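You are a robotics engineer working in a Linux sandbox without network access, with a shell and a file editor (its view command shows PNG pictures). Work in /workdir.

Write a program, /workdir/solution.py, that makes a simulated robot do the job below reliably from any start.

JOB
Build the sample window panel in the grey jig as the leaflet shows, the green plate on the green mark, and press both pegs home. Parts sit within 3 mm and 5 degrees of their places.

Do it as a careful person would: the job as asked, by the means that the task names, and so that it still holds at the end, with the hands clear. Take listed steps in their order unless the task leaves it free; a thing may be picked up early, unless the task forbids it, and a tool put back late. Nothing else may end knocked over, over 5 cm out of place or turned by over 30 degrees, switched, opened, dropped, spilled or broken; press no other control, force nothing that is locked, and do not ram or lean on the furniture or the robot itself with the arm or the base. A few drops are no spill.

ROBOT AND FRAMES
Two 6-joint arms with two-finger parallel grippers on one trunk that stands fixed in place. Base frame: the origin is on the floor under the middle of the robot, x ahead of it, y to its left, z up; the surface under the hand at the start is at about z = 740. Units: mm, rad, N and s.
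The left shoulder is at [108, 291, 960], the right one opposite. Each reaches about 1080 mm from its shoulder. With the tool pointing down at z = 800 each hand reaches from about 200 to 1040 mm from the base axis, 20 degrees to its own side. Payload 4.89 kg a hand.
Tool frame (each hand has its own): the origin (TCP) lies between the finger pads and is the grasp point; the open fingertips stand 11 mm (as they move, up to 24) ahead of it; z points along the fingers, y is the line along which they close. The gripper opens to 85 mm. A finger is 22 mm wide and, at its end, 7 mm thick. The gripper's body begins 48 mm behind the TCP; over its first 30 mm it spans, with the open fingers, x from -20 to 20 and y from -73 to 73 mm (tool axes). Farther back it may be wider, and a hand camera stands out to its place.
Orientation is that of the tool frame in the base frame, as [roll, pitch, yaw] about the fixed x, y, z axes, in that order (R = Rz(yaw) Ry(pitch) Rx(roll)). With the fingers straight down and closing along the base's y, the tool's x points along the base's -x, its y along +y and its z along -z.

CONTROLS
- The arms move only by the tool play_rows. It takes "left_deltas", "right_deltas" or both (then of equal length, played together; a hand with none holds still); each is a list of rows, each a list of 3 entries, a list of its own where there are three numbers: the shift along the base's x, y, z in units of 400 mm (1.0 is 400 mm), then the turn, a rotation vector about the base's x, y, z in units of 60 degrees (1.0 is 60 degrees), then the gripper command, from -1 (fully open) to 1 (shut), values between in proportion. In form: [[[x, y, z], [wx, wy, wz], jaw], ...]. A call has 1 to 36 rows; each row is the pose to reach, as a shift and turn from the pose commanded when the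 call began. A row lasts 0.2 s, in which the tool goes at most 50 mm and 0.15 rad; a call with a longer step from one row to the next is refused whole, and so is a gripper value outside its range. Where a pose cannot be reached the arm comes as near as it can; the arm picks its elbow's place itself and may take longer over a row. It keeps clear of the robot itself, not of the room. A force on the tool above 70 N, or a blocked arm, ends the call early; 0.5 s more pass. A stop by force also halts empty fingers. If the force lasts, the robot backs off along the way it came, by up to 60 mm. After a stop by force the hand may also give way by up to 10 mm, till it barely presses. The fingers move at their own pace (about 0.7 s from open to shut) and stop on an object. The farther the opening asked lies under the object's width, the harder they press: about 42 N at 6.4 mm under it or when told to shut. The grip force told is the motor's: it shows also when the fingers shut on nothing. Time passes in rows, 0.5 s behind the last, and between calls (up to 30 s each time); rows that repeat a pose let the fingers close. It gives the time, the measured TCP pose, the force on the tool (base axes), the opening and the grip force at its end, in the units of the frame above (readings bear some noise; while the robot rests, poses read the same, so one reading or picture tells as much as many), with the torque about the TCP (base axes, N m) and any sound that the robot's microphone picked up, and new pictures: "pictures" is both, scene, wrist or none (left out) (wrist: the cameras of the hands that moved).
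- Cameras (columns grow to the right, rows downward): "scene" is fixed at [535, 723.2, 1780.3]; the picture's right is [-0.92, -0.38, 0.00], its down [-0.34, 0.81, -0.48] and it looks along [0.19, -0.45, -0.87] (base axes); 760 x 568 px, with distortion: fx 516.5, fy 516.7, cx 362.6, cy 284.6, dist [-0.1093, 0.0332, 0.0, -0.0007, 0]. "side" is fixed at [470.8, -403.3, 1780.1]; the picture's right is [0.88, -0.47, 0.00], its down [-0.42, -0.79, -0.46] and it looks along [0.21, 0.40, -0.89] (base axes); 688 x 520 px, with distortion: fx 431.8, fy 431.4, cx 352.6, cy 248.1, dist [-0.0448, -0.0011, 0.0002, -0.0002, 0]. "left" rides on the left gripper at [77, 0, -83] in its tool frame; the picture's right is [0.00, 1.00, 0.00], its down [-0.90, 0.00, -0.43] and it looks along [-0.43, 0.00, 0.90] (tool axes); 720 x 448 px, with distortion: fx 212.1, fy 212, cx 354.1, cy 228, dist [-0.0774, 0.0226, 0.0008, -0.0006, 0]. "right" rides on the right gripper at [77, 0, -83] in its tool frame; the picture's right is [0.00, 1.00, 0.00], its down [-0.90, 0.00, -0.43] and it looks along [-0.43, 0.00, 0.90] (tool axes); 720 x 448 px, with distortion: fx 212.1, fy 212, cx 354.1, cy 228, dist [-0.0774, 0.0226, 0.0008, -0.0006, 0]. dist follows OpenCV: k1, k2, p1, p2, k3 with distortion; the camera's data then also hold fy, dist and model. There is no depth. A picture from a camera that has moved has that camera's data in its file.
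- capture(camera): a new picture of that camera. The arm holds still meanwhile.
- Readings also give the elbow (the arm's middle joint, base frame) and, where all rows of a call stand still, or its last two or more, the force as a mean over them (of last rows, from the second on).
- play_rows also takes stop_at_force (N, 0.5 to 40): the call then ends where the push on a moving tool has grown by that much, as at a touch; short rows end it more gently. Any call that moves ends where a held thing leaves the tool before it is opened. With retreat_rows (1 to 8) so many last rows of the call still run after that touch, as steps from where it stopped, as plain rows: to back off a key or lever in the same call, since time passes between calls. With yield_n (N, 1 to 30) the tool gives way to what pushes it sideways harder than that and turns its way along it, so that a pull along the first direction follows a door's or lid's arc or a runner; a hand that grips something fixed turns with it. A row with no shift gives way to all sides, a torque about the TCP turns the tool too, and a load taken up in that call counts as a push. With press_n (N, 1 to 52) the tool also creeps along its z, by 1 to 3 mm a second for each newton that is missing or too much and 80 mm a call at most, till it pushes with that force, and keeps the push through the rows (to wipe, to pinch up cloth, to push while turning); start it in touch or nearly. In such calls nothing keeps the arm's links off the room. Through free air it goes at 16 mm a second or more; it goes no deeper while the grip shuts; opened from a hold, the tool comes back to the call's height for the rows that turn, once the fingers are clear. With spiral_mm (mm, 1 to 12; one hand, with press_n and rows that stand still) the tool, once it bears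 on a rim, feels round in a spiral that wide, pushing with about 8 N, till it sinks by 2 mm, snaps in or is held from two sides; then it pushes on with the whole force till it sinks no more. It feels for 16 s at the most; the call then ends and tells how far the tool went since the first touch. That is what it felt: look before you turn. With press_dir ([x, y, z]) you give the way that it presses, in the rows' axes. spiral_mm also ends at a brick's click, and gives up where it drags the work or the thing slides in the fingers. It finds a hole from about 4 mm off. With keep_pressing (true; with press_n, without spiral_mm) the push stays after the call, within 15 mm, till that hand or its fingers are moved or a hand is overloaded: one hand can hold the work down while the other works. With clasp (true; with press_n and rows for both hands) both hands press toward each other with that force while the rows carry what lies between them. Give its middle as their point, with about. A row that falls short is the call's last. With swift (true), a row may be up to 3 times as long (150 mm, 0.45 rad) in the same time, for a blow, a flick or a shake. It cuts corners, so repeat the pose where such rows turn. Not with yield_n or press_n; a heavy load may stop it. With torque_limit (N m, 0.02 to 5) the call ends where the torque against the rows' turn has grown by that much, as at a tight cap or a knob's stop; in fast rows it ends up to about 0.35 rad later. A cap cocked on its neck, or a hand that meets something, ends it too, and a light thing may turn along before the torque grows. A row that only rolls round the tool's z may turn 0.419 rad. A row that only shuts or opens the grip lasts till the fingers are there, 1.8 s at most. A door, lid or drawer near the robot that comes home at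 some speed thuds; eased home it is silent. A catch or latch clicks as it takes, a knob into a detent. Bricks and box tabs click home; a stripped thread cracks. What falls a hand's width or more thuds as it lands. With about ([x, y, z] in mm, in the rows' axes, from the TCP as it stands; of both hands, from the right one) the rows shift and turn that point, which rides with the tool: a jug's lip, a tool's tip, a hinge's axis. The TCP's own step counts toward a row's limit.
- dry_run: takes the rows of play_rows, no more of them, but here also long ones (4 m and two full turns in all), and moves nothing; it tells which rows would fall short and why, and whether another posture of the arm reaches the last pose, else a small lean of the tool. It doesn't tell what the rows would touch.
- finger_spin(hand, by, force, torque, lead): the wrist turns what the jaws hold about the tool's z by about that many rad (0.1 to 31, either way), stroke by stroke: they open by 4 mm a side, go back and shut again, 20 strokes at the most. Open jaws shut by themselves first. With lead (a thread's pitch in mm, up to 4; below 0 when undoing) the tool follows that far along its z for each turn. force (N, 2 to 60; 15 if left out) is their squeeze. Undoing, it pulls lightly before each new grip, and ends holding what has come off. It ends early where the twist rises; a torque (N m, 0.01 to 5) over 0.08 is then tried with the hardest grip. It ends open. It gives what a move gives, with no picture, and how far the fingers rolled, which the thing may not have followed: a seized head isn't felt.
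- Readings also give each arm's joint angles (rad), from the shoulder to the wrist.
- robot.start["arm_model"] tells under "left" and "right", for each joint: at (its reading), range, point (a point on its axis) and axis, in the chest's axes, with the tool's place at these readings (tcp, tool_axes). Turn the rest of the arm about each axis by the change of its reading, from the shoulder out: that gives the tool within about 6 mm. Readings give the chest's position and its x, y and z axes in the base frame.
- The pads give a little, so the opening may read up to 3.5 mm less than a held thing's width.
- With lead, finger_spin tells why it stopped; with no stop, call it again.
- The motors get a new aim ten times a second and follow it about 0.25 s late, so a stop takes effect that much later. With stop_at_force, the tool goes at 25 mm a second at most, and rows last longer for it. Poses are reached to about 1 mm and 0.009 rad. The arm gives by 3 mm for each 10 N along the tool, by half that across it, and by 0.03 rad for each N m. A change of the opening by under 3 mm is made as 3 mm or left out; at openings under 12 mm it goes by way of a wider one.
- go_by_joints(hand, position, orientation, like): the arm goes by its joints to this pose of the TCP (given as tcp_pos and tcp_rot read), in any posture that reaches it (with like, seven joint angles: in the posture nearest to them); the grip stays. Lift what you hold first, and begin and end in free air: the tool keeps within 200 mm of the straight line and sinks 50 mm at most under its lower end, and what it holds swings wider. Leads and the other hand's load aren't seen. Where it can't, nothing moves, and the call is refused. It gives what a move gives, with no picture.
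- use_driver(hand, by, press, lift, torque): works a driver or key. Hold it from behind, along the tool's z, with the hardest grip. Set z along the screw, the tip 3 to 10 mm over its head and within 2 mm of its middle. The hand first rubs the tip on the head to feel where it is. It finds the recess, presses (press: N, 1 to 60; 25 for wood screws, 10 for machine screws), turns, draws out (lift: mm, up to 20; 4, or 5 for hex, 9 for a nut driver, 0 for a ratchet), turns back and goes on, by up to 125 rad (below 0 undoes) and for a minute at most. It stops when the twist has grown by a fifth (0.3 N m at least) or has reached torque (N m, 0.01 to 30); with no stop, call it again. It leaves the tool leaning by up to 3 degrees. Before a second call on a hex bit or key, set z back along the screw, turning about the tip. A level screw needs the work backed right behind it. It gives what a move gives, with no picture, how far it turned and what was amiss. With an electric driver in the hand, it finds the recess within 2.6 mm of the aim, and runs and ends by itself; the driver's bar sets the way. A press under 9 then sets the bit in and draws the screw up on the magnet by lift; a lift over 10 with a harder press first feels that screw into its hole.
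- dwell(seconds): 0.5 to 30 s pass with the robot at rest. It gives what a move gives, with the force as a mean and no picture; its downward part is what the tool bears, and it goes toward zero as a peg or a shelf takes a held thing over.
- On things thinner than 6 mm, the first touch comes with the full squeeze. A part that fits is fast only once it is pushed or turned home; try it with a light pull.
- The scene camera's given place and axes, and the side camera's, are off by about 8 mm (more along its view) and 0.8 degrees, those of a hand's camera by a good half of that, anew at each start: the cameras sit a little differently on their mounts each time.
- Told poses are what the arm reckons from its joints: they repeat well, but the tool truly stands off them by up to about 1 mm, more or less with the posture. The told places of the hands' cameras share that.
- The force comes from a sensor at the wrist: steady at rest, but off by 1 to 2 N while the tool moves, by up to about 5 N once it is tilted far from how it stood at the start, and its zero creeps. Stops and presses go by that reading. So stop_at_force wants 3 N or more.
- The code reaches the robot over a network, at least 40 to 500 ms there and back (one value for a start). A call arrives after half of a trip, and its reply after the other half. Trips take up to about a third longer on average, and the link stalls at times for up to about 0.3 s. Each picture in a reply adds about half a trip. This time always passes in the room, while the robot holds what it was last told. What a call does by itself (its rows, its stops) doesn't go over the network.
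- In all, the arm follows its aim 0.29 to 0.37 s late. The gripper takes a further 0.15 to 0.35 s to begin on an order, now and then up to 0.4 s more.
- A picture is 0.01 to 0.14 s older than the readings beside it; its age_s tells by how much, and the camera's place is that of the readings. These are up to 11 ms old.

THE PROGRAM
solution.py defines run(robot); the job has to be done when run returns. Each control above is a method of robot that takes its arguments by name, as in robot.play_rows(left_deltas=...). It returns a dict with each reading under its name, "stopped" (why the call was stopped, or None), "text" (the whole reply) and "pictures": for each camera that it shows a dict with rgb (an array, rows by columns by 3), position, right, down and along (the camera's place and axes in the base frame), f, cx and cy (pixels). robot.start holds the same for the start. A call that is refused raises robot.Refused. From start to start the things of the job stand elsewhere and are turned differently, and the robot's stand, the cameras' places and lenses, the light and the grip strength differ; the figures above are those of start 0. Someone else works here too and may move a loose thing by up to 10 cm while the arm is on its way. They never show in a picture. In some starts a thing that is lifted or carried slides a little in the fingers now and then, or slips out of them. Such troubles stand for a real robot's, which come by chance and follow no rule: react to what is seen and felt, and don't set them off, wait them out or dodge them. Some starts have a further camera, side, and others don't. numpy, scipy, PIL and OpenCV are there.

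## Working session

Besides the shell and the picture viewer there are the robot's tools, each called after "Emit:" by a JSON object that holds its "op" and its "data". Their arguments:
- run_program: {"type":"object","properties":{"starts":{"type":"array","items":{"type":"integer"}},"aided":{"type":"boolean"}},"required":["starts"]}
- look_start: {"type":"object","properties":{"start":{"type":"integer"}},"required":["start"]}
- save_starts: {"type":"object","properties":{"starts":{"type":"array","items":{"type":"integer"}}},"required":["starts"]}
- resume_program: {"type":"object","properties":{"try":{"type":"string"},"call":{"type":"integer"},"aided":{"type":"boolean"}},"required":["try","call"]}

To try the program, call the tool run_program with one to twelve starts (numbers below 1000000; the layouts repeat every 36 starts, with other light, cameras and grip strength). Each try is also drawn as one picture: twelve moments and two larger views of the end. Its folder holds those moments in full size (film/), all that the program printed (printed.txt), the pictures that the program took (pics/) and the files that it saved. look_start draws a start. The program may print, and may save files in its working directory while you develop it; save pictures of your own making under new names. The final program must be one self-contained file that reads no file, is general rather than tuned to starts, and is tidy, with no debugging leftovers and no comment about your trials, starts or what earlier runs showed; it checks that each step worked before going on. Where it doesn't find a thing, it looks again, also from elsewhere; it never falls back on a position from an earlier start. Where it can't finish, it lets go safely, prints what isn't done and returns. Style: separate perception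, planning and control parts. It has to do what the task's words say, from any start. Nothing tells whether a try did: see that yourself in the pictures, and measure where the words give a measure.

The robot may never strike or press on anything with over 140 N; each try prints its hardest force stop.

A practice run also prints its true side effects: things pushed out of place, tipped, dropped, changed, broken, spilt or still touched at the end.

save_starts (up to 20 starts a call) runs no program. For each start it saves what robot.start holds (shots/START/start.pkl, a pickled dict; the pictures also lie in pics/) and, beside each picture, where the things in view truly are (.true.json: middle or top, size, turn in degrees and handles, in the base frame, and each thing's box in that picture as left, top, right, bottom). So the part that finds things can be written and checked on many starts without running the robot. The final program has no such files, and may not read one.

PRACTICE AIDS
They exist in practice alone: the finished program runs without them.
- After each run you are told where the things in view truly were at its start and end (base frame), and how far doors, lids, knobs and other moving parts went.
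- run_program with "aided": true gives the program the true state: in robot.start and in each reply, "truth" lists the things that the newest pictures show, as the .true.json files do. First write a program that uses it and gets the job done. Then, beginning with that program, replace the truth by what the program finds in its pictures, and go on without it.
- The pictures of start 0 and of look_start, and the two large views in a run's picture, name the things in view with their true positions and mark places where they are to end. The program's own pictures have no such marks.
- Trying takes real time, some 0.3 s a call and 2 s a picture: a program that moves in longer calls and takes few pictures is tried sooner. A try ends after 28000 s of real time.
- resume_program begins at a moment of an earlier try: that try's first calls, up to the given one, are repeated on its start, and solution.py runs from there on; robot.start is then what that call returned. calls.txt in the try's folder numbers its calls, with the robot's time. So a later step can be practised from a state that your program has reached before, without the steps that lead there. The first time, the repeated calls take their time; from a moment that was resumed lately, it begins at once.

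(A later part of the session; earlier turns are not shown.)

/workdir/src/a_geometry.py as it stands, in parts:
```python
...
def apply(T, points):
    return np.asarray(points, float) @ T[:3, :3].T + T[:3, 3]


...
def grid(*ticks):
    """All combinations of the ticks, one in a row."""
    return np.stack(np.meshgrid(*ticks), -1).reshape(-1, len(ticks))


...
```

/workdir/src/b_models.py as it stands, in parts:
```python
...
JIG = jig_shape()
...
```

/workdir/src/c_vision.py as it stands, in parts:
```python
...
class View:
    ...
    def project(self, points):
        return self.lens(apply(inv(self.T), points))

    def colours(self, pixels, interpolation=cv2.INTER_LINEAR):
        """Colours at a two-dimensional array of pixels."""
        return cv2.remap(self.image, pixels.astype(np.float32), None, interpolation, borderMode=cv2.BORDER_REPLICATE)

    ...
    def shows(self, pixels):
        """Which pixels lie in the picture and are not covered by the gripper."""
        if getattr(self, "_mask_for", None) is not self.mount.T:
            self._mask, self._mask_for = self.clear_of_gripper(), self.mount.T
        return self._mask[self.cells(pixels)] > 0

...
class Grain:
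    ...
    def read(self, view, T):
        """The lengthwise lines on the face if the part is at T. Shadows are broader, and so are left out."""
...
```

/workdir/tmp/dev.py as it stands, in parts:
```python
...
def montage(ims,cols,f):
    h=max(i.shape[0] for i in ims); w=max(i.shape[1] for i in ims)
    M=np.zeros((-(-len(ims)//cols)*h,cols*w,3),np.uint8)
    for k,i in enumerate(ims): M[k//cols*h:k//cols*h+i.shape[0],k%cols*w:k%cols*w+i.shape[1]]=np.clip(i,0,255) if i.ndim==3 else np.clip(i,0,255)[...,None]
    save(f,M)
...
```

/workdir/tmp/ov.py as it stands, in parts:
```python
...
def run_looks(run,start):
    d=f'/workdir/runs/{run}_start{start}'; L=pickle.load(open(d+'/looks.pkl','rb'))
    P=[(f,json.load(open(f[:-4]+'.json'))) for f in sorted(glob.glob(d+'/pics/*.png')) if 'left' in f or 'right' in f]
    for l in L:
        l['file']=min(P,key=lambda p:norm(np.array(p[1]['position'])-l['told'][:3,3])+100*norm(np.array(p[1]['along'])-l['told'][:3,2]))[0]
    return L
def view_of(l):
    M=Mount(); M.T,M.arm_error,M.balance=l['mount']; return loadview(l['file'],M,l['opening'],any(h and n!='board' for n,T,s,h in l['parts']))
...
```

```bash
cd /workdir; cat src/z_job.py tmp/devlog.py tmp/dev.py tmp/ov.py tmp/mkresume.py tmp/t2.py
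```

```text
# ======================================================================================
# The job
# ======================================================================================

FLOOR_GUESS = 740.0 + JIG_THICKNESS
# Tool poses as x, y, z, yaw, pitch, roll (mm, degrees): in the base frame, then from the jig's middle.
JIG_SEARCH = [(660, 90, 1030, 0, 12, 0), (700, 200, 1050, -90, 10, 0), (560, -60, 1080, 20, 15, 0)]
JIG_VIEWS = [(-20, 0, 200, 0, -20, 0), (20, 0, 230, 90, 0, 0), (170, 100, 260, 0, 0, -12), (20, 10, 230, -90, 0, 0)]
BENCH_VIEWS = {
    "left": [(-60, 370, 320, -90, 0, 0), (230, 400, 290, -90, 0, 12), (200, 400, 290, 0, 10, 0), (-90, 450, 320, 0, 0, 0)],
    "right": [(0, -470, 300, 90, 0, 0), (140, -520, 280, 0, 5, 0), (-80, -420, 300, 0, 0, 0)],
}
STEPS = [(SOLE, HEAD), (STUDS,), (TRIMMERS,), (BLOCKS,), (SHEATHING,), (PEGS,)]


def listed_pose(entry, origin=np.eye(4)):
    return origin @ tool_pose(entry[:3], *rad(entry[3:]))


def mirrored(entry):
    x, y, z, yaw, pitch, roll = entry
    return x, -y, z, -yaw, pitch, -roll


class Job(Skills):
    def survey(self):
        """Finds the jig, fits both hand cameras to it, and finds the parts."""
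        views, jig = [], None
        for entry in JIG_SEARCH:
            views.append(self.look_from(self.left, listed_pose(entry)))
            jig = find_jig(views[-1:], FLOOR_GUESS) or find_jig(views, FLOOR_GUESS)
            if jig:
                break
        else:
            raise Trouble("the jig was not found")
        jig.T = flat_pose(*jig.T[:3, 3], yaw_of(jig.T))
        self.scene = Scene(jig)
        for arm in self.arms:
            entries = JIG_VIEWS if arm is self.left else [mirrored(entry) for entry in JIG_VIEWS]
            own = [self.look_from(arm, listed_pose(entry, jig.T)) for entry in entries]
            seen = jig if arm is self.left else Body(JIG, jig.T)
            if calibrate(arm.mount, own, seen) < 0.6:
                raise Trouble(f"the {arm.side} camera could not be fitted to the jig")
            arm.set_error(jig.T @ inv(seen.T))
            views += own + [self.look_from(arm, listed_pose(entry, jig.T)) for entry in BENCH_VIEWS[arm.side]]
        for kind in (SHEATHING, STUDS, SOLE, HEAD, TRIMMERS, BLOCKS, PEG_STAND):
            self.scene.discover(kind, views)
        for part in self.scene.parts:
            self.scene.refit(part, nearest_views(views, part), 4)

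    def find_missing(self, kinds):
        """Looks over the bench anew while parts of these kinds are not known."""
        views = []
        for arm in self.arms:
            if any(self.scene.missing(kind) for kind in kinds):
                arm.ask_opening(85)
                views += [self.look_from(arm, listed_pose(entry, self.scene.jig.T)) for entry in BENCH_VIEWS[arm.side]]
                for kind in kinds:
                    self.scene.discover(kind, views)
        for kind in kinds:
            if self.scene.missing(kind):
                raise Trouble(f"a {kind.name} was not found")

    def inspect(self, arm):
        """Measures the seated parts anew with the camera of the hand that will add to them."""
        arm.ask_opening(85)
        view = self.look_from(arm, listed_pose((70, 0, 150, 0, -20, 0), self.scene.jig.T))
        for part in self.scene.seated(SHEATHING) or self.scene.seated(SOLE, HEAD, STUDS, TRIMMERS):
            seen = self.scene.refit_seated(part, [view])
            log("   inspected", part.kind.name, seen, show(inv(self.scene.jig.T) @ part.T))

    def do_step(self, kinds):
        """Seats all parts of these kinds, looking for a part anew whenever its move fails."""
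        for _ in range(12):
            self.find_missing(kinds)
            parts = self.scene.loose(*kinds)
            if not parts:
                return
            move = self.best_move(parts)
            if move.final and move.part.kind in (SHEATHING, PEGS):
                self.inspect(move.arm)
                move = self.best_move([move.part])
            try:
                self.transfer(move)
            except Trouble as trouble:
                print("Trying again:", trouble)
                log("TROUBLE", trouble)
                if move.arm.held:
                    self.put_aside(move)
                    continue
                self.back_off()
                self.scene.parts.remove(move.part)
                self.search_near(move.part.kind, move.part.centre)

    def press_pegs(self):
        for peg in self.scene.seated(PEGS):
            height = self.press(peg.centre + Z * PEG.size[0] / 2, 45)
            log("   peg height", round(height, 1))

    def build(self):
        self.survey()
        for kinds in STEPS:
            self.do_step(kinds)
        self.press_pegs()
        for arm in self.arms:
            self.park(arm)


def run(robot):
    job = Job(robot)
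    try:
        job.build()
    except Trouble as trouble:
        print("Not done:", trouble)


# ---- development only ----
import time as _time, pickle as _pickle
np.set_printoptions(precision=1, suppress=True, linewidth=170)
_state = {"calls": 0, "job": None}
def log(*a):
    with open("log.txt", "a") as f: print("[%d]" % _state["calls"], *a, file=f)
def show(T): return np.r_[T[:3, 3], np.degrees(Rotation.from_matrix(T[:3, :3]).as_euler('xyz'))].round(2).tolist()
def tool_error(arm, tool=None):
    if arm.held is None: return "off %s" % difference(arm.tool, tool)[:3]
    if tool is None: tool = _state["seat"] @ inv(arm.hold)
    if arm.held.shape is PEG: return "off %s" % difference(arm.tool, tool)[:3]
    d = difference(arm.tool @ arm.hold, tool @ arm.hold); R = (tool @ arm.hold)[:3, :3]
    return "off(part axes) %s mrad %s" % (d[:3] @ R, d[3:] @ R * 1000)
def gdesc(m):
    G = m.grasp.tool; z = G[:3, 2]; y = G[:3, 1]; tip = G[:3, 3] + z * finger_tip(m.grasp.width)
    return '%s%s c%.1f (s%.0f p%.0f r%.0f d%.0f)' % (m.arm.side[0].upper(), '' if m.final else '*', m.grasp.cost, tip[0], np.degrees(np.arcsin(z[0])), np.degrees(np.arcsin(y[2])), m.part.shape.size[2] / 2 - tip[2])
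_call = Link.call
def _logged_call(self, name, **k):
    _state["calls"] += 1
    r = _call(self, name, **k)
    if r.get("stopped") and "stop_at_force" not in k: log("STOP", r["stopped"])
    return r
Link.call = _logged_call
_fit = fit_pose
def fit_pose(body, views, *a, **k):
    T0 = body.T; s = _fit(body, views, *a, **k); _state.setdefault("shares", []).append(round(s, 2)); return s
def _wrap(name):
    f = getattr(Scene, name)
    if isinstance(Scene.__dict__[name], staticmethod): f0 = f; f = lambda self, *a, **k: f0(*a, **k)
    def g(self, *a, **k):
        body = a[0] if isinstance(a[0], Body) else self.jig
        T0 = body.T; _state["shares"] = []; r = f(self, *a, **k); d = difference(body.T, T0); R = T0[:3, :3]
        if name != "refit" or len(a) < 3: log("   ", name, getattr(getattr(body, "kind", None), "name", ""), r, _state["shares"], d[:3] @ R, d[3:] @ R * 1000)
        return r
    setattr(Scene, name, g)
for _n in ("refit", "refit_seated"): _wrap(_n)
_settle = Grain.settle
def _logged_settle(self, *a):
    r = _settle(self, *a); _state.setdefault("ncc", []).append(round(float(r[0]), 2)); return r
Grain.settle = _logged_settle
_follow = Grain.follow
def _logged_follow(self, *a):
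    _state["ncc"] = []; r = _follow(self, *a); log("      grain", _state["ncc"]); return r
Grain.follow = _logged_follow
_survey = Job.survey
def _logged_survey(self):
    _survey(self)
    log("right error", show(inv(self.scene.jig.T) @ self.right.mount.arm_error @ self.scene.jig.T), "mounts", show(self.left.mount.T), show(self.right.mount.T))
    log("jig", show(self.scene.jig.T), [(p.kind.name[:4], np.rint(p.centre[:2]).tolist(), round(np.degrees(yaw_of(p.T)))) for p in self.scene.parts])
Job.survey = _logged_survey
_look = Arm.look
def _logged_look(self):
    v = _look(self); job = _state["job"]
    if job is not None and job.scene is not None:
        _state.setdefault("looks", []).append(dict(call=_state["calls"], side=self.side, told=v.told, mount=(self.mount.T, self.mount.arm_error, self.mount.balance), opening=self.opening, jig=job.scene.jig.T, parts=[(p.kind.name, p.T, p.seated, p is self.held) for p in job.scene.parts]))
        _pickle.dump(_state["looks"], open("looks.pkl", "wb"))
    return v
Arm.look = _logged_look
_init = Skills.__init__
def _logged_init(self, robot):
    _init(self, robot); _state["job"] = self
Skills.__init__ = _logged_init
import glob,json,pickle,sys,time
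for _f in sorted(glob.glob('/workdir/src/[a-y]_*.py')): exec(compile(open(_f).read(),_f,'exec'))
np.set_printoptions(precision=2,suppress=True,linewidth=170)
CAM_IN_TOOL=pose([77,0,-83],np.array([[0,1,0],[-np.cos(0.4451),0,-np.sin(0.4451)],[-np.sin(0.4451),0,np.cos(0.4451)]]).T)
def loadview(png,mount,opening=85.,held=False):
    p=json.load(open(png[:-4]+'.json')); p['rgb']=cv2.imread(png)[...,::-1].copy()
    v=View(p,mount,None,gripper_boxes(opening)[:2 if held else None]); v.name=png
    if 'left' in png or 'right' in png: v.told_tool=v.told@inv(CAM_IN_TOOL)
    return v
def save(f,rgb): cv2.imwrite(f,np.ascontiguousarray(np.clip(rgb,0,255).astype(np.uint8)[...,::-1]))
def overlay(v,bodies,others=None,s=2,mask=True,reach=2):
    im=np.clip(cv2.resize(v.image,None,fx=s,fy=s,interpolation=cv2.INTER_CUBIC),0,255).astype(np.uint8)
    if mask:
        m=cv2.resize(v.clear_of_gripper(),None,fx=s,fy=s,interpolation=cv2.INTER_NEAREST)
        cv2.drawContours(im,cv2.findContours(m,cv2.RETR_LIST,cv2.CHAIN_APPROX_NONE)[0],-1,(0,90,255),1)
    for b in bodies:
        m=match_edges(b,v,reach,bodies if others is None else others)
        if not m: continue
        e,_=edge_errors(b,m)
        for p,ee,w in zip(v.project(apply(b.T,m['points'])),e,m['weight']):
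            cv2.circle(im,tuple(np.rint(((p+.5)*s-.5)*16).astype(int)),18,(0,255,255) if abs(ee)<1 and w>.15 else (255,0,0),-1,cv2.LINE_AA,4)
    return im
def montage(ims,cols,f):
    h=max(i.shape[0] for i in ims); w=max(i.shape[1] for i in ims)
    M=np.zeros((-(-len(ims)//cols)*h,cols*w,3),np.uint8)
    for k,i in enumerate(ims): M[k//cols*h:k//cols*h+i.shape[0],k%cols*w:k%cols*w+i.shape[1]]=np.clip(i,0,255) if i.ndim==3 else np.clip(i,0,255)[...,None]
    save(f,M)
def show(T): return np.r_[T[:3,3],np.degrees(Rotation.from_matrix(T[:3,:3]).as_euler('xyz'))]
def edge_report(b,views,others=(),tags=None):
    """mean offset in mm (outward +) of each straight edge"""
    D={}
    for v in views:
        m=match_edges(b,v,3,others,tags)
        if not m: continue
        e,J=edge_errors(b,m)
        for p,t,g,ee,w,j in zip(m['points'],m['tangents'],m['tags'],e,m['weight'],J):
            if w<.3 or g in('upright',): continue
            n=np.cross(t,Z); k=j[:3]@(b.T[:3,:3]@n)
            if abs(k)<0.3: continue
            key=(g,round(p[2]),'hole',round(p[0]/50)) if g=='hole' else (g,round(p[2]),'x' if abs(t[1])>.5 else 'y',round(p[0] if abs(t[1])>.5 else p[1],1),round(n.sum()),int(np.sign(p[1])) if g in('mark','label') else 0)
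            D.setdefault(key,[]).append(-ee/k)
    for k in sorted(D): print('  ',*[str(a) for a in k],'n',len(D[k]),'out %.2f sd %.2f'%(np.median(D[k]),1.48*np.median(abs(D[k]-np.median(D[k])))))
"""ov.py RUN START CALL... : overlay of the model as it was AFTER the look at these calls (or before with -b)"""
exec(open('/workdir/tmp/dev.py').read())
KINDS={v.name:v for v in list(globals().values()) if isinstance(v,Kind)}
def run_looks(run,start):
    d=f'/workdir/runs/{run}_start{start}'; L=pickle.load(open(d+'/looks.pkl','rb'))
    P=[(f,json.load(open(f[:-4]+'.json'))) for f in sorted(glob.glob(d+'/pics/*.png')) if 'left' in f or 'right' in f]
    for l in L:
        l['file']=min(P,key=lambda p:norm(np.array(p[1]['position'])-l['told'][:3,3])+100*norm(np.array(p[1]['along'])-l['told'][:3,2]))[0]
    return L
def view_of(l):
    M=Mount(); M.T,M.arm_error,M.balance=l['mount']; return loadview(l['file'],M,l['opening'],any(h and n!='board' for n,T,s,h in l['parts']))
def scene_of(l):
    sc=Scene(Body(JIG,l['jig']))
    for n,T,seated,held in l['parts']:
        p=Part(KINDS[n],T); p.seated=seated; p.held=held; sc.parts.append(p)
    return sc
if __name__=='__main__':
    a=[x for x in sys.argv[1:] if x[0]!='-']; L=run_looks(a[0],a[1]); ims=[]
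    for c in map(int,a[2:]):
        l=min(L,key=lambda l:abs(l['call']-c)); v=view_of(l); sc=scene_of(l)
        im=overlay(v,[] if '-r' in sys.argv else sc.parts,sc.bodies,s=2 if len(a)==3 else 1,mask=False); cv2.putText(im,str(l['call']),(5,20),0,.7,(255,255,0),2); ims.append(im)
    montage(ims,1 if len(ims)==1 else 2,'/workdir/tmp/a.png')
"""mkresume.py RUN START CALL script.py : builds solution.py that restores the state of the look at CALL and runs script's experiment(job)"""
import sys,pickle,base64,subprocess,numpy as np
run,start,call,script=sys.argv[1],int(sys.argv[2]),int(sys.argv[3]),sys.argv[4]
L=pickle.load(open(f'/workdir/runs/{run}_start{start}/looks.pkl','rb'))
S=pickle.load(open(f'/workdir/shots/{start%36}/start.pkl','rb'))
e=[l for l in L if l['call']<=call][-1]
mounts={s:[l for l in L if l['side']==s and l['call']<=max(call,40)][-1]['mount'] for s in('left','right')}
def tl(x):
    if isinstance(x,np.ndarray): return x.tolist()
    if isinstance(x,(list,tuple)): return [tl(a) for a in x]
    if isinstance(x,dict): return {k:tl(v) for k,v in x.items()}
    return x
st=dict(e=tl(e),mounts=tl(mounts),model=tl(S['arm_model']),chest=tl(S['chest position']))
open('/workdir/tmp/_res.py','w').write('\n_ST=%r\n'%st+'''
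def run(robot):
    robot.start.setdefault("arm_model", _ST["model"]); robot.start.setdefault("chest position", _ST["chest"])
    job = Job(robot); e = _ST["e"]; _state["calls"] = %d
    job.scene = Scene(Body(JIG, np.array(e["jig"])))
    kinds = {v.name: v for v in globals().values() if isinstance(v, Kind)}
    for arm in job.arms:
        m = _ST["mounts"][arm.side]; arm.mount.T = np.array(m[0]); arm.set_error(np.array(m[1])); arm.mount.balance = np.array(m[2], np.float32)
    for name, T, seated, held in e["parts"]:
        p = Part(kinds[name], np.array(T)); p.seated = seated; job.scene.parts.append(p)
        if held:
            arm = job.left if e["side"] == "left" else job.right
            arm.held, arm.hold, arm.jaw = p, inv(arm.tool) @ p.T, 1.0
    try: experiment(job)
    except Trouble as t: print("Trouble", t)
'''%call+open(script).read())
subprocess.run(['/workdir/build.sh','tmp/devlog.py','tmp/_res.py'],cwd='/workdir')
exec(open('dev.py').read())
import re
def truth(s):
    T={}
    for f in glob.glob(f'../shots/{s%36}/pics/*.true.json'):
        for t in json.load(open(f))['things']: T[(t['name'],tuple(t['centre']))]=t
    return list(T.values())
def jig_true(s):
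    b=[t for t in truth(s) if t['name']=='sheathing board'][0]['centre']; return np.array([b[0]-45,b[1]+330,758.])
STARTS=[1,2,3,4,6,7,11,17,18,19,28,33]
def load_survey(s):
    out={}
    for side in('left','right'):
        M=Mount(); out[side]=[loadview(f,M) for f in sorted(glob.glob(f'../runs/007_start{s}/pics/*_{side}.png')) if '/000_' not in f]
    return out
def calibrated(s):
    V=load_survey(s); J={}
    for side in V:
        vs=V[side][:5] if side=='left' else V[side][:4]
        jig=Body(JIG,flat_pose(*jig_true(s)))
        sh=fit_pose(jig,vs,[8,8,2,.003,.003,.05],(14,10,6,4,2,2),mount=vs[0].mount); J[side]=jig
        jig.share=sh
    return V,J
if __name__=='__main__':
  ims=[]
  for s in STARTS:
    V,J=calibrated(s)
    for side in V: print(s,side,'%.2f'%J[side].share,show(J[side].T)-np.r_[jig_true(s),0,0,0],show(V[side][0].mount.T))
    if s in(1,7,18):
        j=jig_true(s); xs=np.arange(j[0]+480,j[0]-350,-2.5); ys=np.arange(j[1]+720,j[1]-720,-2.5)
        P=np.stack(np.broadcast_arrays(xs[:,None],ys[None,:],803.),-1); S=[]
        for v in V['left']+V['right']:
            uv=v.project(P); c=v.colours(uv); ok=v.shows(uv)&(unit(v.eye-P)[...,2]>0.55); c[~ok]=np.nan; S.append(c)
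        S=np.array(S)
        ims+=[np.nan_to_num(np.nanmean(S,0)),np.nan_to_num(np.nanmin(S,0)),np.isfinite(S[...,0]).sum(0)*30.]
  montage(ims,3,'a.png')
```

```bash
cd /workdir; cut -c1-200 runs/018_start4/log.txt | head -60; ls runs/018_start4 runs/018_start4/film; cat tmp/x3.py | head -70
```

```text
[34] right error [0.09, 1.77, 0.42, -0.0, 0.0, 0.14] mounts [1.63, 1.88, -3.8, -0.34, 0.07, -0.86] [-1.12, -0.13, 1.54, -0.4, -0.43, -0.14]
[34] jig [680.81, 61.03, 758.46, 0.0, 0.0, 0.06] [('boar', [726.0, -269.0], 0), ('stud', [651.0, 372.0], -3), ('stud', [692.0, 301.0], -2), ('sole', [666.0, 440.0], -179), ('head', [850.0, 605.0], -2)
[37]     refit sole plate True [0.99, 0.72] [-0.3 -0.7  0. ] [ 0.   0.  -1.4]
[37] move sole plate L c0.0 (s0 p0 r0 d28) [665.87, 440.51, 771.96, 0.0, 0.0, -178.62]
[39]     refit sole plate True [0.99, 0.7] [ 0.5 -0.2  0. ] [0.  0.  0.6]
[41]    gripped 38.0 25.6 [0.1 0.2 0.4]
[45]       grain [0.92]
[45]       hold change [ 0.1 -0.   0.6  0.   3.5 -0. ]
[49]       slide 1.2 off(part axes) [ 2.4 -5.5 27. ] mrad [244.4  42.3   1.2] F [-0.1  0.5 -0.6]
[50]       slide 2.4 off(part axes) [ 3.4 -5.8 26.9] mrad [244.4  42.3   1.2] F [-0.4 -0.2 -0.1]
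[51]       slide 3.6 off(part axes) [ 4.7 -5.  27.2] mrad [244.4  42.3   1.2] F [-0.6 -0.4 -0.4]
[52]       slide 4.8 off(part axes) [ 6.6 -5.7 27.5] mrad [244.4  42.3   1.2] F [-0.6 -0.4  0.2]
[53]       slide 6.0 off(part axes) [ 7.6 -5.2 27.1] mrad [244.4  42.3   1.2] F [ 0.   0.1 -0.5]
[54]       slide 7.2 off(part axes) [ 8.3 -5.5 27.2] mrad [244.4  42.3   1.2] F [-0.4  0.  -0.2]
[56]       grain [0.48, 0.41, 0.27, 0.38, 0.37, 0.26, 0.41, 0.19]
[56] TROUBLE the sole plate is not seen in the fingers
[60]    set down off(part axes) [ 0.   0.2 -0.4] mrad [-1.6 -1.5  0.2] [-0.6 -0.3  0. ]
[65]     refit sole plate True [0.96, 0.68] [ 1.1 -0.5 -0. ] [-0.  0.  3.]
[65] move sole plate R c0.0 (s0 p0 r0 d28) [446.28, 61.88, 771.96, 0.0, 0.0, 90.23]
[67]     refit sole plate True [0.95, 0.67] [0.1 0.1 0. ] [0.  0.  0.2]
[69]    gripped 38.0 25.7 [-0.4 -0.1  0. ]
[73]       grain [0.77, 0.55, 0.51, 0.76, 0.74, 0.75, 0.39, 0.56]
[73]       hold change [-0.1  0.  -1.5 -0.  -4.9  0. ]
[77]       slide 1.2 off(part axes) [ 3.3  5.5 26.9] mrad [-245.3   44.8   -1. ] F [-0.5 -0.1 -0.2]
[78]       slide 2.4 off(part axes) [ 4.2  5.  27.2] mrad [-245.3   44.8   -1. ] F [-0.2  0.1 -0.3]
[79]       slide 3.6 off(part axes) [ 5.2  4.6 27.3] mrad [-245.3   44.8   -1. ] F [-0.3 -0.1 -0.3]
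[80]       slide 4.8 off(part axes) [ 6.4  5.4 27.7] mrad [-245.3   44.8   -1. ] F [-0.4  0.2 -0.4]
[81]       slide 6.0 off(part axes) [ 7.4  5.7 26.9] mrad [-245.3   44.8   -1. ] F [-0.3 -0.4 -0.3]
[82]       slide 7.2 off(part axes) [ 8.7  5.1 27. ] mrad [-245.3   44.8   -1. ] F [-0.5  0.  -0.3]
[84]       grain [0.49, 0.5, 0.3, 0.27, 0.43, 0.32, 0.38, 0.4]
[84] TROUBLE the sole plate is not seen in the fingers
[88]    set down off(part axes) [ 0.1 -0.2  1.7] mrad [ 1.6 -0.9  3.2] [0.1 0.3 0.2]
[92]     refit sole plate True [0.97, 0.69] [ 0.1  0.8 -0. ] [-0.   0.   2.8]
[92] move sole plate R c0.0 (s0 p0 r0 d28) [444.99, 60.9, 771.96, 0.0, 0.0, 90.22]
[94]     refit sole plate True [0.95, 0.68] [-0.2  0.1  0. ] [0.  0.  0.6]
[96]    gripped 38.0 25.1 [-0.7  0.3  0.2]
[100]       grain [0.59, 0.69, 0.36, 0.61, 0.65, 0.29, 0.37, 0.69]
[100]       hold change [-1.1  1.1 -0.5  1.3  7.2  2.1]
[104]       slide 1.2 off(part axes) [ 2.5  4.7 26.6] mrad [-246.8   44.2   -3.2] F [-0.4  0.4  0. ]
[105]       slide 2.4 off(part axes) [ 4.7  5.2 27.1] mrad [-246.8   44.2   -3.2] F [-0.2 -0.3 -0.3]
[106]       slide 3.6 off(part axes) [ 5.6  4.6 27.1] mrad [-246.8   44.2   -3.2] F [-0.1  0.2 -0.6]
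[107]       slide 4.8 off(part axes) [ 6.7  5.1 27.5] mrad [-246.8   44.2   -3.2] F [-0.7  0.3 -0.5]
[108]       slide 6.0 off(part axes) [ 7.6  4.8 26.6] mrad [-246.8   44.2   -3.2] F [-0.7  0.3  0. ]
[109]       slide 7.2 off(part axes) [ 9.   5.2 27. ] mrad [-246.8   44.2   -3.2] F [-0.7 -0.1 -0.4]
[111]       grain [0.63, 0.58, 0.62, 0.66, 0.61, 0.64, 0.6, 0.37]
[111]       hold change [-0.2 -0.3 -1.2  0.3  3.7  5.5]
[111] TROUBLE the sole plate does not go in as it is held
[115]    set down off(part axes) [-0.2 -0.2  2. ] mrad [-2.1  6.9  2.6] [-0.2 -0.1 -0.1]
[119]     refit sole plate True [0.96, 0.7] [-1.1 -0.2 -0. ] [-0.   0.   9.8]
[119] move sole plate R c0.0 (s0 p0 r0 d28) [446.02, 59.74, 771.96, 0.0, 0.0, 90.61]
[121]     refit sole plate True [0.95, 0.65] [-0.3  0.3  0. ] [0. 0. 0.]
[123]    gripped 38.0 25.9 [ 0.1 -0.4  2.1]
[127]       grain [0.7, 0.58, 0.72, 0.69, 0.7, 0.52, 0.11, 0.5]
[127]       hold change [-0.   0.2  0.2  0.2  5.9  1.1]
[131]       slide 1.2 off(part axes) [ 2.8  5.2 27.4] mrad [-242.7   46.    -1.1] F [-0.5  0.  -0.1]
[132]       slide 2.4 off(part axes) [ 3.7  5.  27.4] mrad [-242.7   46.    -1.1] F [-0.2 -0.1 -0.1]
[133]       slide 3.6 off(part axes) [ 5.2  5.4 27.8] mrad [-242.7   46.    -1.1] F [-0.4  0.2 -0.1]
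[134]       slide 4.8 off(part axes) [ 6.9  4.5 27.2] mrad [-242.7   46.    -1.1] F [-0.4 -0.1  0.1]
[135]       slide 6.0 off(part axes) [ 7.8  4.8 27.5] mrad [-242.7   46.    -1.1] F [-0.5  0.2 -0.1]
[136]       slide 7.2 off(part axes) [ 9.2  5.3 27.7] mrad [-242.7   46.    -1.1] F [-0.4 -0.4 -0.2]
runs/018_start4:
calls.txt
film
film.png
log.txt
looks.pkl
pics
printed.txt
solution.py

runs/018_start4/film:
00_0s.png
01_27s.png
02_65s.png
03_118s.png
04_153s.png
05_193s.png
06_257s.png
07_320s.png
08_400s.png
09_499s.png
10_651s.png
11_769s.png
def experiment(job):
    arm = [a for a in job.arms if a.held][0]; part = arm.held; sc = job.scene
    seat0 = min(seats_of(sc, part.kind), key=lambda s: norm(difference(s, part.T) * [1,1,1,99,99,99])); log("seat", show(inv(sc.jig.T) @ seat0))
    rng = np.random.default_rng(1); job.check_hold(arm)
    for k in range(10):
        WALK[0] = rocking
        e = rng.uniform(-1, 1, 3) * [2, 2, .008]; seat = seat0 @ flat_pose(e[0], e[1], 0, e[2]); log("=== trial", k, WALK[0].__name__, e * [1, 1, 1000])
        entry = Entry(part, seat, arm.kinematics.base); h0 = arm.hold
        try:
            felt = job.enter(arm, entry); d = inv(seat0) @ felt
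            job.lower(arm, felt, (entry.rim - 15, 25))
            print(k, WALK[0].__name__, "ok", d[:2, 3].round(1), round(difference(arm.hold, h0)[4] * 1000))
        except Snag as s: print(k, WALK[0].__name__, s)
        arm.move(shifted(arm.aim, Z * (seat[2, 3] + 85 - part.centre[2])), 10); job.check_hold(arm)
```

```bash
cd /workdir; cut -c1-200 runs/018_start33/log.txt | head -70; grep -n "def fit_beam" -A48 runs/010_start4/solution.py | head -120; grep -n "def " runs/010_start4/solution.py | sed -n '95,140p'
```

```text
[34] right error [2.82, -1.02, -1.36, 0.0, -0.0, 0.06] mounts [1.39, -0.68, -4.36, -0.22, 0.21, -0.15] [-0.19, 0.07, -2.84, -0.08, 0.37, -0.16]
[34] jig [780.93, -40.79, 757.75, -0.0, 0.0, 0.02] [('boar', [826.0, -370.0], 0), ('stud', [795.0, 206.0], -1), ('stud', [769.0, 279.0], -2), ('sole', [765.0, 343.0], 179), ('head', [807.0, 410.0], 18
[37]     refit sole plate True [0.99, 0.72] [ 0.1 -0.4  0. ] [ 0.   0.  -0.2]
[37] move sole plate L c0.0 (s0 p0 r0 d28) [764.87, 343.09, 771.25, 0.0, 0.0, 178.96]
[39]     refit sole plate True [0.94, 0.65] [-0.1 -0.3  0. ] [ 0.   0.  -0.5]
[41]    gripped 38.1 34.9 [-0.2 -0.3  0.1]
[45]       grain [0.83, 0.83, 0.83, 0.74, 0.75, 0.22, 0.45, 0.83]
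[45]       hold change [-0.1 -0.  -0.8 -0.  -3.   0. ]
[49]       slide 1.2 off(part axes) [ 2.2 -5.7 27.3] mrad [240.4  45.5   1.4] F [-0.9  0.3 -0.4]
[50]       slide 2.4 off(part axes) [ 2.4 -5.7 27.7] mrad [242.4  48.5   1. ] F [-4.2  0.2  0.8]
[52]       slide 1.2 off(part axes) [-1.1 -4.3 22.2] mrad [244.6  -3.6   4.4] F [ 5.3 -0.   1.3]
[53]       slide 1.2 off(part axes) [-0.4 -7.2 22.2] mrad [246.6   1.2   1.8] F [ 0.8  0.3 -0.6]
[54]       slide 2.4 off(part axes) [ 0.3 -8.6 21.9] mrad [246.6   1.2   1.8] F [ 1.   0.5 -0.8]
[55]       slide 3.6 off(part axes) [ 0.3 -9.5 22.3] mrad [246.6   1.2   1.8] F [ 0.   0.4 -0.5]
[56]       slide 4.8 off(part axes) [  0.1 -10.3  22.2] mrad [248.6   1.    0.8] F [ 1.2  1.6 -0.5]
[57]       slide 6.0 off(part axes) [ -0.1 -10.6  22.4] mrad [252.6   1.    0.8] F [1.6 3.7 1.1]
[58]       righted -1.0 -3.0 2.4 off(part axes) [ 0.3 -1.5 19.3] mrad [11.6  2.  -0. ] F [1.  5.4 1. ]
[60]       lowered 10.0 False off(part axes) [ 0.5 -1.4 10.5] mrad [ 3.6  1.  -0. ] F [-0.3  4.3  0.1]
[61]       grain [0.78, 0.79, 0.79, 0.79, 0.7, 0.75, 0.79, 0.79]
[61]       hold change [ 0.3  0.   6.   0.  10.4 -0. ]
[62]       lowered 3 False off(part axes) [ 0.1 -0.4  3.1] mrad [ 1.6  3.6 -1. ] F [ 0.4  0.6 -0.3]
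[63]       grain [0.8, 0.81, 0.81, 0.81, 0.74, 0.81, 0.73, 0.81]
[63]       hold change [-0.1  0.   0.  -0.  -2.4  0. ]
[64]    down off(part axes) [ 0.5 -0.6 -0.5] mrad [-0.4 -5.   0.2] [-0.3 -0.4  2.7]
[67]     refit_seated sole plate True [0.98] [ 0.3 -0.2 -0.3] [-0.2  1.8 -0.6]
[67]    seated at True [-0.27, 161.18, 31.23, -0.01, 0.11, 179.96] [-0.3  0.2 -0.4 -0.3  0.1 -0.1]
[69]     refit head plate True [0.99, 0.75] [-0.3  0.9  0. ] [0.  0.  1.5]
[69] move head plate L c2.7 (s0 p16 r0 d28) [807.38, 410.49, 771.25, 0.0, 0.0, 179.77]
[71]     refit head plate True [1.0, 0.78] [ 0.3 -0.1  0. ] [ 0.   0.  -0.9]
[73]    gripped 38.1 34.7 [-0.1  0.1 -0.3]
[78]       grain [0.74, 0.87, 0.87, 0.87, 0.87, 0.87, 0.33, 0.87]
[78]       hold change [ 1.5  0.5  0.3  0.3 14.8  1.2]
[82]       slide 1.2 off(part axes) [-3.   5.6 27.1] mrad [-241.7  -40.8    3.3] F [ 0.1 -0.2 -0.1]
[83]       slide 2.4 off(part axes) [-3.9  5.  27.2] mrad [-241.7  -40.8    3.3] F [ 0.3  0.1 -0.4]
[84]       slide 3.6 off(part axes) [-4.6  5.9 27.8] mrad [-241.7  -40.8    3.3] F [ 0.3  0.1 -0.5]
[85]       slide 4.8 off(part axes) [-5.7  5.2 27.6] mrad [-241.7  -40.8    3.3] F [ 0.6 -0.1 -0.4]
[86]       slide 6.0 off(part axes) [-7.3  5.3 27.4] mrad [-241.7  -40.8    3.3] F [ 0.   0.3 -0.3]
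[87]       slide 7.2 off(part axes) [-8.7  5.7 27.3] mrad [-241.7  -40.8    3.3] F [-0.2  0.1 -0.7]
[89]       grain [0.81, 0.73, 0.86, 0.87, 0.88, 0.83, 0.69, 0.8]
[89]       hold change [ -1.6  -0.1   5.9   0.7 -13.3  -4.2]
[89] TROUBLE the head plate does not go in as it is held
[93]    set down off(part axes) [0.2 0.  0.3] mrad [ 0.5 -9.5 -0.9] [ 0.2 -0.1  0.6]
[98]     refit head plate True [0.99, 0.73] [-0.5 -1.1 -0. ] [-0.  -0.  -0.9]
[98] move head plate R c0.0 (s0 p0 r0 d28) [547.04, -41.44, 771.25, 0.0, 0.0, 89.97]
[100]     refit head plate True [0.99, 0.67] [-0.4 -0.1  0. ] [0.  0.  0.5]
[102]    gripped 38.1 34.5 [-0.3  0.7  0. ]
[106]       grain [0.76, 0.48, 0.55, 0.48, 0.57, 0.59, 0.42, 0.42]
[106]       hold change [ 0.1 -0.  -0.2  0.   7.1 -0. ]
[110]       slide 1.2 off(part axes) [-1.5 -5.6 28.3] mrad [245.3 -49.4   2.5] F [ 2.9 -0.5  0.9]
[112]       slide 1.2 off(part axes) [ 2.5 -4.6 22.3] mrad [244.6  -0.7  -3.6] F [-0.6  0.  -0.5]
[113]       slide 2.4 off(part axes) [ 3.6 -4.6 21.8] mrad [244.6  -0.7  -3.6] F [-0.5 -0.3 -0.6]
[114]       slide 3.6 off(part axes) [ 4.4 -4.  22. ] mrad [244.6  -0.7  -3.6] F [-0.7 -0.1 -0.6]
[115]       slide 4.8 off(part axes) [ 5.9 -4.7 22.5] mrad [244.6  -2.6  -3.3] F [-0.6 -0.6 -0.7]
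[116]       slide 6.0 off(part axes) [ 7.2 -4.3 22.5] mrad [244.6  -2.6  -3.3] F [-0.5 -0.7 -0.5]
[117]       slide 7.2 off(part axes) [ 8.4 -4.7 22.3] mrad [244.6  -2.6  -3.3] F [-0.3 -0.8 -0.7]
[119]       grain [0.72, 0.52, 0.56, 0.53, 0.54, 0.63, 0.63, 0.45]
[119]       hold change [ 0.3 -0.   3.9 -0.  12.4  0. ]
[119] TROUBLE the head plate does not go in as it is held
[121] STOP stopped in row 4 (right hand): the held thing left the tool; the commanded pose is now the measured one
849:def grasps_of(part, fetching):
872:def hold_of(grasp):
880:def can_work_at(scene, arm, part, tool, opening):
888:def plan_direct(scene, arms, part, goals, fetching=False, start=None):
907:def release_height(part):
912:def staging_places(scene, part):
922:def plan_move(scene, arms, part, goals):
936:def seats_of(scene, kind):
938:    def spanning(a, b):
942:    def notch(part, distance, axis, side):
947:    def in_order(parts, axis):
970:def entry_path(part, seat, rim, toward):
1001:    def __init__(self, robot):
1004:    def call(self, name, **arguments):
1016:    def __init__(self, link, side):
1025:    def reading(self, name):
1029:    def told_tool(self):
1033:    def tool(self):
1036:    def set_error(self, error):
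1042:    def opening(self):
1046:    def force(self):
1050:    def push(self):
1054:    def play(self, poses, **options):
1072:    def follow(self, poses):
1081:    def move(self, goal, shift=45.0):
1084:    def feel(self, goal, force, step=5.0):
1088:    def ask_opening(self, width):
1092:    def set_opening(self, width):
1096:    def look(self):
1106:    def __init__(self, robot):
1111:    def parking(self, arm):
1114:    def park(self, arm):
1118:    def go(self, arm, goal):
1125:    def travel(self, arm, goal):
1130:    def look_from(self, arm, tool):
1134:    def check_place(self, part, view):
1142:    def pick(self, move):
1163:    def release(self, arm, width):
1168:    def set_down(self, move):
1176:    def check_hold(self, arm):
1184:    def enter(self, arm, seat):
1195:    def seat(self, move):
1217:    def best_move(self, parts):
1223:    def transfer(self, move):
1243:    def back_off(self):
1251:    def search_near(self, kind, place):
```

```bash
cd /workdir/tmp; cat > q1.py <<'E'
exec(open('ov.py').read().split("if __name__")[0])
L=run_looks('018','4')
for l in L[:14]: print(l['call'],l['side'],l['file'][-14:],l['told'][:3,3].round())
M={s:[l for l in L if l['side']==s][-1]['mount'] for s in('left','right')}
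jig=L[-1]['jig']
ims=[]
for i in (0,2):
    l=dict(L[i]); l['mount']=M[l['side']]; v=view_of(l); s=4
    im=np.clip(cv2.resize(v.image,None,fx=s,fy=s,interpolation=cv2.INTER_CUBIC)*1.3,0,255).astype(np.uint8)
    for lo,hi in JIG.boxes[1:]:
        c=grid(*zip(lo,hi)); p=v.project(apply(jig,c))
        for q in p: cv2.circle(im,tuple(np.rint((q+.5)*s).astype(int)),2,(255,0,0),-1)
    for cx,cy in((-120,161),(-120,-161),(120,161)):
        q=(v.project(apply(jig,[[cx,cy,10]]))[0]*s).astype(int); q=np.clip(q,[260,260],[720*s-260,448*s-260])
        ims.append(im[q[1]-250:q[1]+250,q[0]-250:q[0]+250])
montage(ims,3,'a.png')
E
python3 q1.py
```

```text
5 left s/006_left.png [ 615.   62. 1056.]
7 left s/009_left.png [ 698.  -15. 1066.]
9 left s/011_left.png [ 774.  178. 1094.]
11 left s/014_left.png [ 700.  148. 1065.]
13 left s/017_left.png [ 621.  509. 1161.]
15 left s/019_left.png [ 893.  538. 1129.]
17 left s/022_left.png [ 790.  462. 1116.]
19 left s/024_left.png [ 514.  511. 1160.]
22 right /028_right.png [ 616.   60. 1063.]
24 right /031_right.png [ 700.  137. 1072.]
26 right /033_right.png [ 773.  -56. 1100.]
28 right /036_right.png [ 700.  -27. 1071.]
30 right /039_right.png [ 681. -489. 1141.]
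32 right /041_right.png [ 737. -462. 1114.]
```

View /workdir/tmp/a.png

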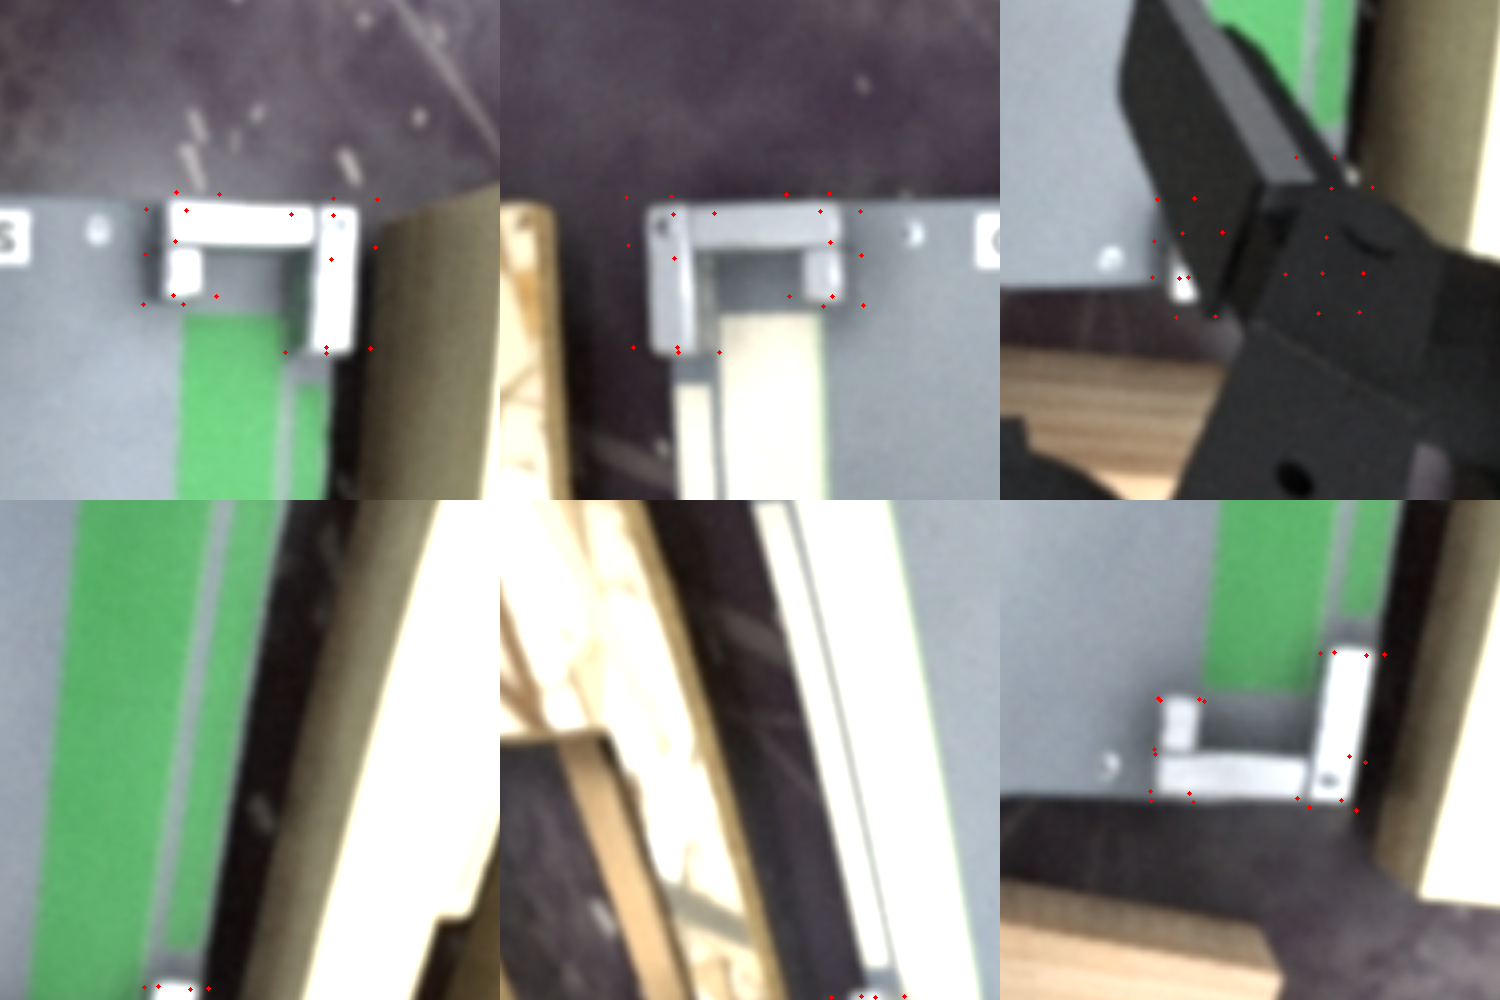

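```bash
cd /workdir/tmp; cat > q2.py <<'E'
exec(open('ov.py').read().split("if __name__")[0])
VS=[]
for st in ('4','0','5','21'):
    L=run_looks('018',st)
    M={s:[l for l in L if l['side']==s and l['call']<45][-1]['mount'] for s in('left','right')}
    M['right']=([l for l in L if l['side']=='right'][-1]['mount'])
    jig=L[-1]['jig']
    for i in (0,1,2,3,8,9,10,11):
        l=dict(L[i]); l['mount']=M[l['side']]; VS.append((view_of(l),jig))
ims=[]
for z in (12,15,18,21):
  for sx,sy in((-1,1),(1,-1)):
    xs=sx*np.arange(75,145,.2); ys=sy*np.arange(120,205,.2); S=[]
    for v,jig in VS:
        P=apply(jig,np.stack(np.broadcast_arrays(xs[:,None],ys[None,:],z),-1)); uv=v.project(P); c=v.colours(uv); c[~v.shows(uv)]=np.nan; S.append(c/np.nanmean(c)*120)
    im=np.nan_to_num(np.nanmedian(S,0)); im=np.clip(im,0,255).astype(np.uint8).copy()
    for x in range(80,145,10): im[int((x-75)/.2),::6]=(255,0,0)
    for y in range(130,205,10): im[::6,int((y-120)/.2)]=(255,0,0)
    cv2.putText(im,str(z),(5,20),0,.7,(255,255,0),2); ims.append(im)
montage(ims[::2]+ims[1::2],4,'a.png')
E
python3 q2.py 2>&1 | grep -v -i warn | tail -3
```

```text
  P=apply(jig,np.stack(np.broadcast_arrays(xs[:,None],ys[None,:],z),-1)); uv=v.project(P); c=v.colours(uv); c[~v.shows(uv)]=np.nan; S.append(c/np.nanmean(c)*120)
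```

View /workdir/tmp/a.png

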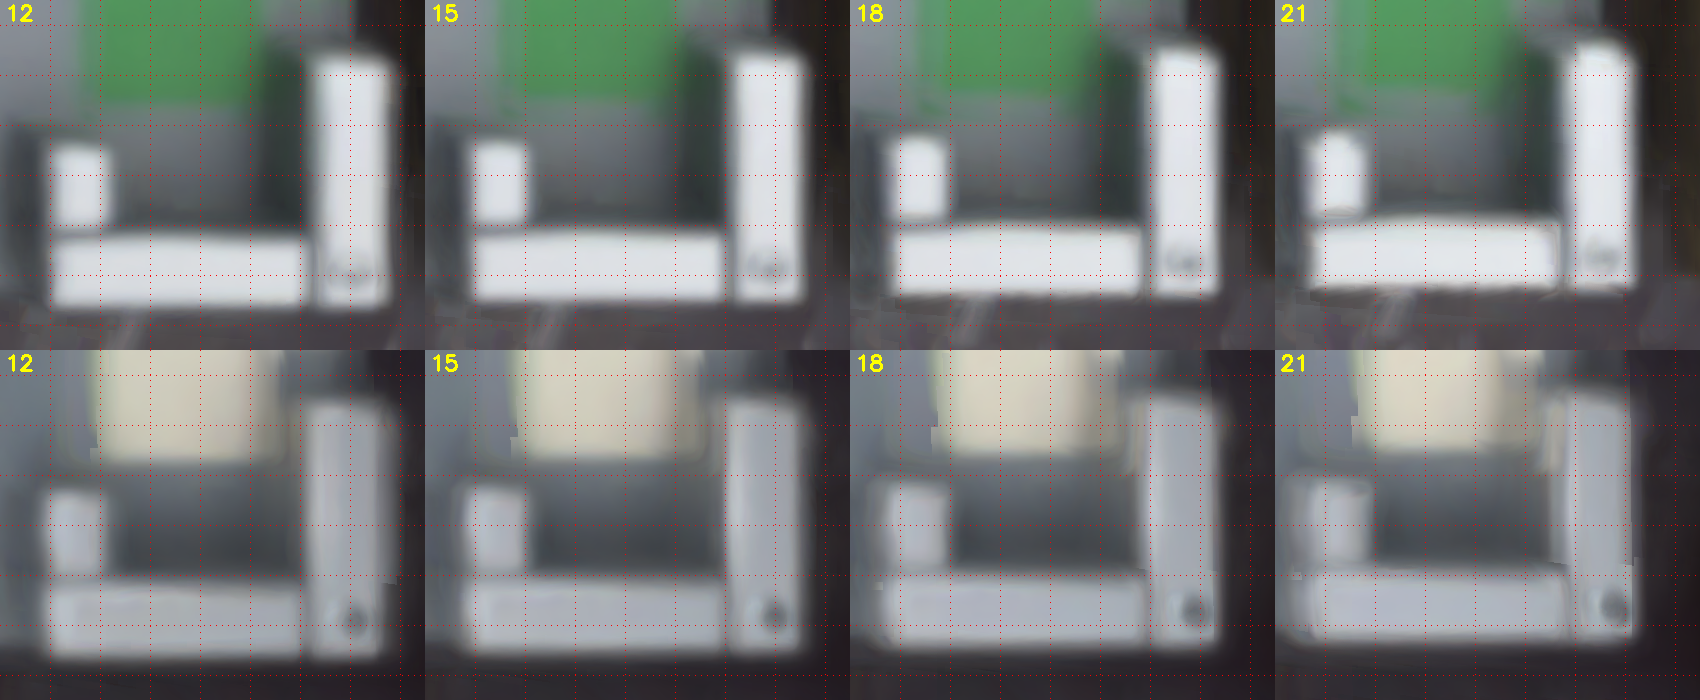

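```bash
cd /workdir/tmp; python3 ov.py 018 4 42 45 56 70 73 84 -r; cat t14.py | head -40
```

```text
__name__='x'; exec(open('ov.py').read())
def swung(T, pads, x, z, swing):
    return pads @ pose(np.stack(np.broadcast_arrays(x, 0, z), -1), expm(Y * np.asarray(swing)[..., None])) @ inv(pads) @ T
class Grain:
    def __init__(self, part, view, pads):
        middle = apply(inv(part.T), pads[:3, 3])
        xs, ys = middle[0] + np.arange(-110, 110, 1.0), middle[1] + np.arange(-17, 17, 0.4)
        self.points = np.stack(np.broadcast_arrays(xs[:, None], ys, part.shape.size[2] / 2), -1)
        on_face = box_distance(part.shape.boxes, self.points.reshape(-1, 3) - Z * 2) < -1.5
        mask = on_face.reshape(len(xs), -1) & view.shows(view.project(apply(part.T, self.points)))
        self.mask = cv2.erode(mask.astype(np.float32), np.ones((3, 3)))
        self.pattern = self.read(view, part.T)
        self.slopes = np.stack([(self.read(view, swung(part.T, pads, *s)) - self.read(view, swung(part.T, pads, *-s))) / (2 * s.sum())
                                for s in np.diag([1, 0.5, 0.008])[1:]], 1)
    def read(self, view, T):
        shade = np.log(view.colours(view.project(apply(T, self.points))).sum(-1) + 20)
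        def smooth(across):
            return np.divide(*[cv2.GaussianBlur(v * self.mask, (0, 0), across, sigmaY=SY) + 1e-6 for v in (shade, 1)])
        lines = (smooth(0.8) - smooth(4))[self.mask > 0]
        return unit(np.tanh(lines / (2 * lines.std() + 1e-6)))
    def follow(self, view, T, pads):
        for _ in range(12):
            T = swung(T, pads, 0, *np.linalg.lstsq(self.slopes, self.pattern - self.read(view, T), rcond=None)[0])
        return self.read(view, T) @ self.pattern, T
def test(run,start,calls):
    L=[l for l in run_looks(run,start) if l['call'] in calls]; G=None; ims=[]
    for l in L:
        v=view_of(l); sc=scene_of(l); p=[p for p in sc.parts if p.held][0]; tool=v.mount.arm_error@v.told_tool; pads=tool@pose(Z*9)
        if G is None:
            sc.refit_held(p,v,pads); G=Grain(p,v,pads); h0=h=inv(tool)@p.T
        t=time.time(); n0=G.read(v,tool@h0)@G.pattern; n,T=G.follow(v,tool@h,pads); t=time.time()-t
        sc.refit_held(p,v,pads); n2,T2=G.follow(v,p.T,pads)
        f=lambda T:(difference(inv(tool)@T,h0)*[1,1,1,1e3,1e3,1e3])[[0,2,4]].round(1)
        print(l['call'],'ncc0 %.2f'%n0,'from prev %.2f'%n,f(T),' edges',f(p.T),'from edges %.2f'%n2,f(T2),'%.2fs'%t)
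        h=inv(tool)@(T if n>n2 else T2)
SY=float(sys.argv[1])
test('017',26,range(200)); test('013',4,range(200)); test('016',26,range(200))
```

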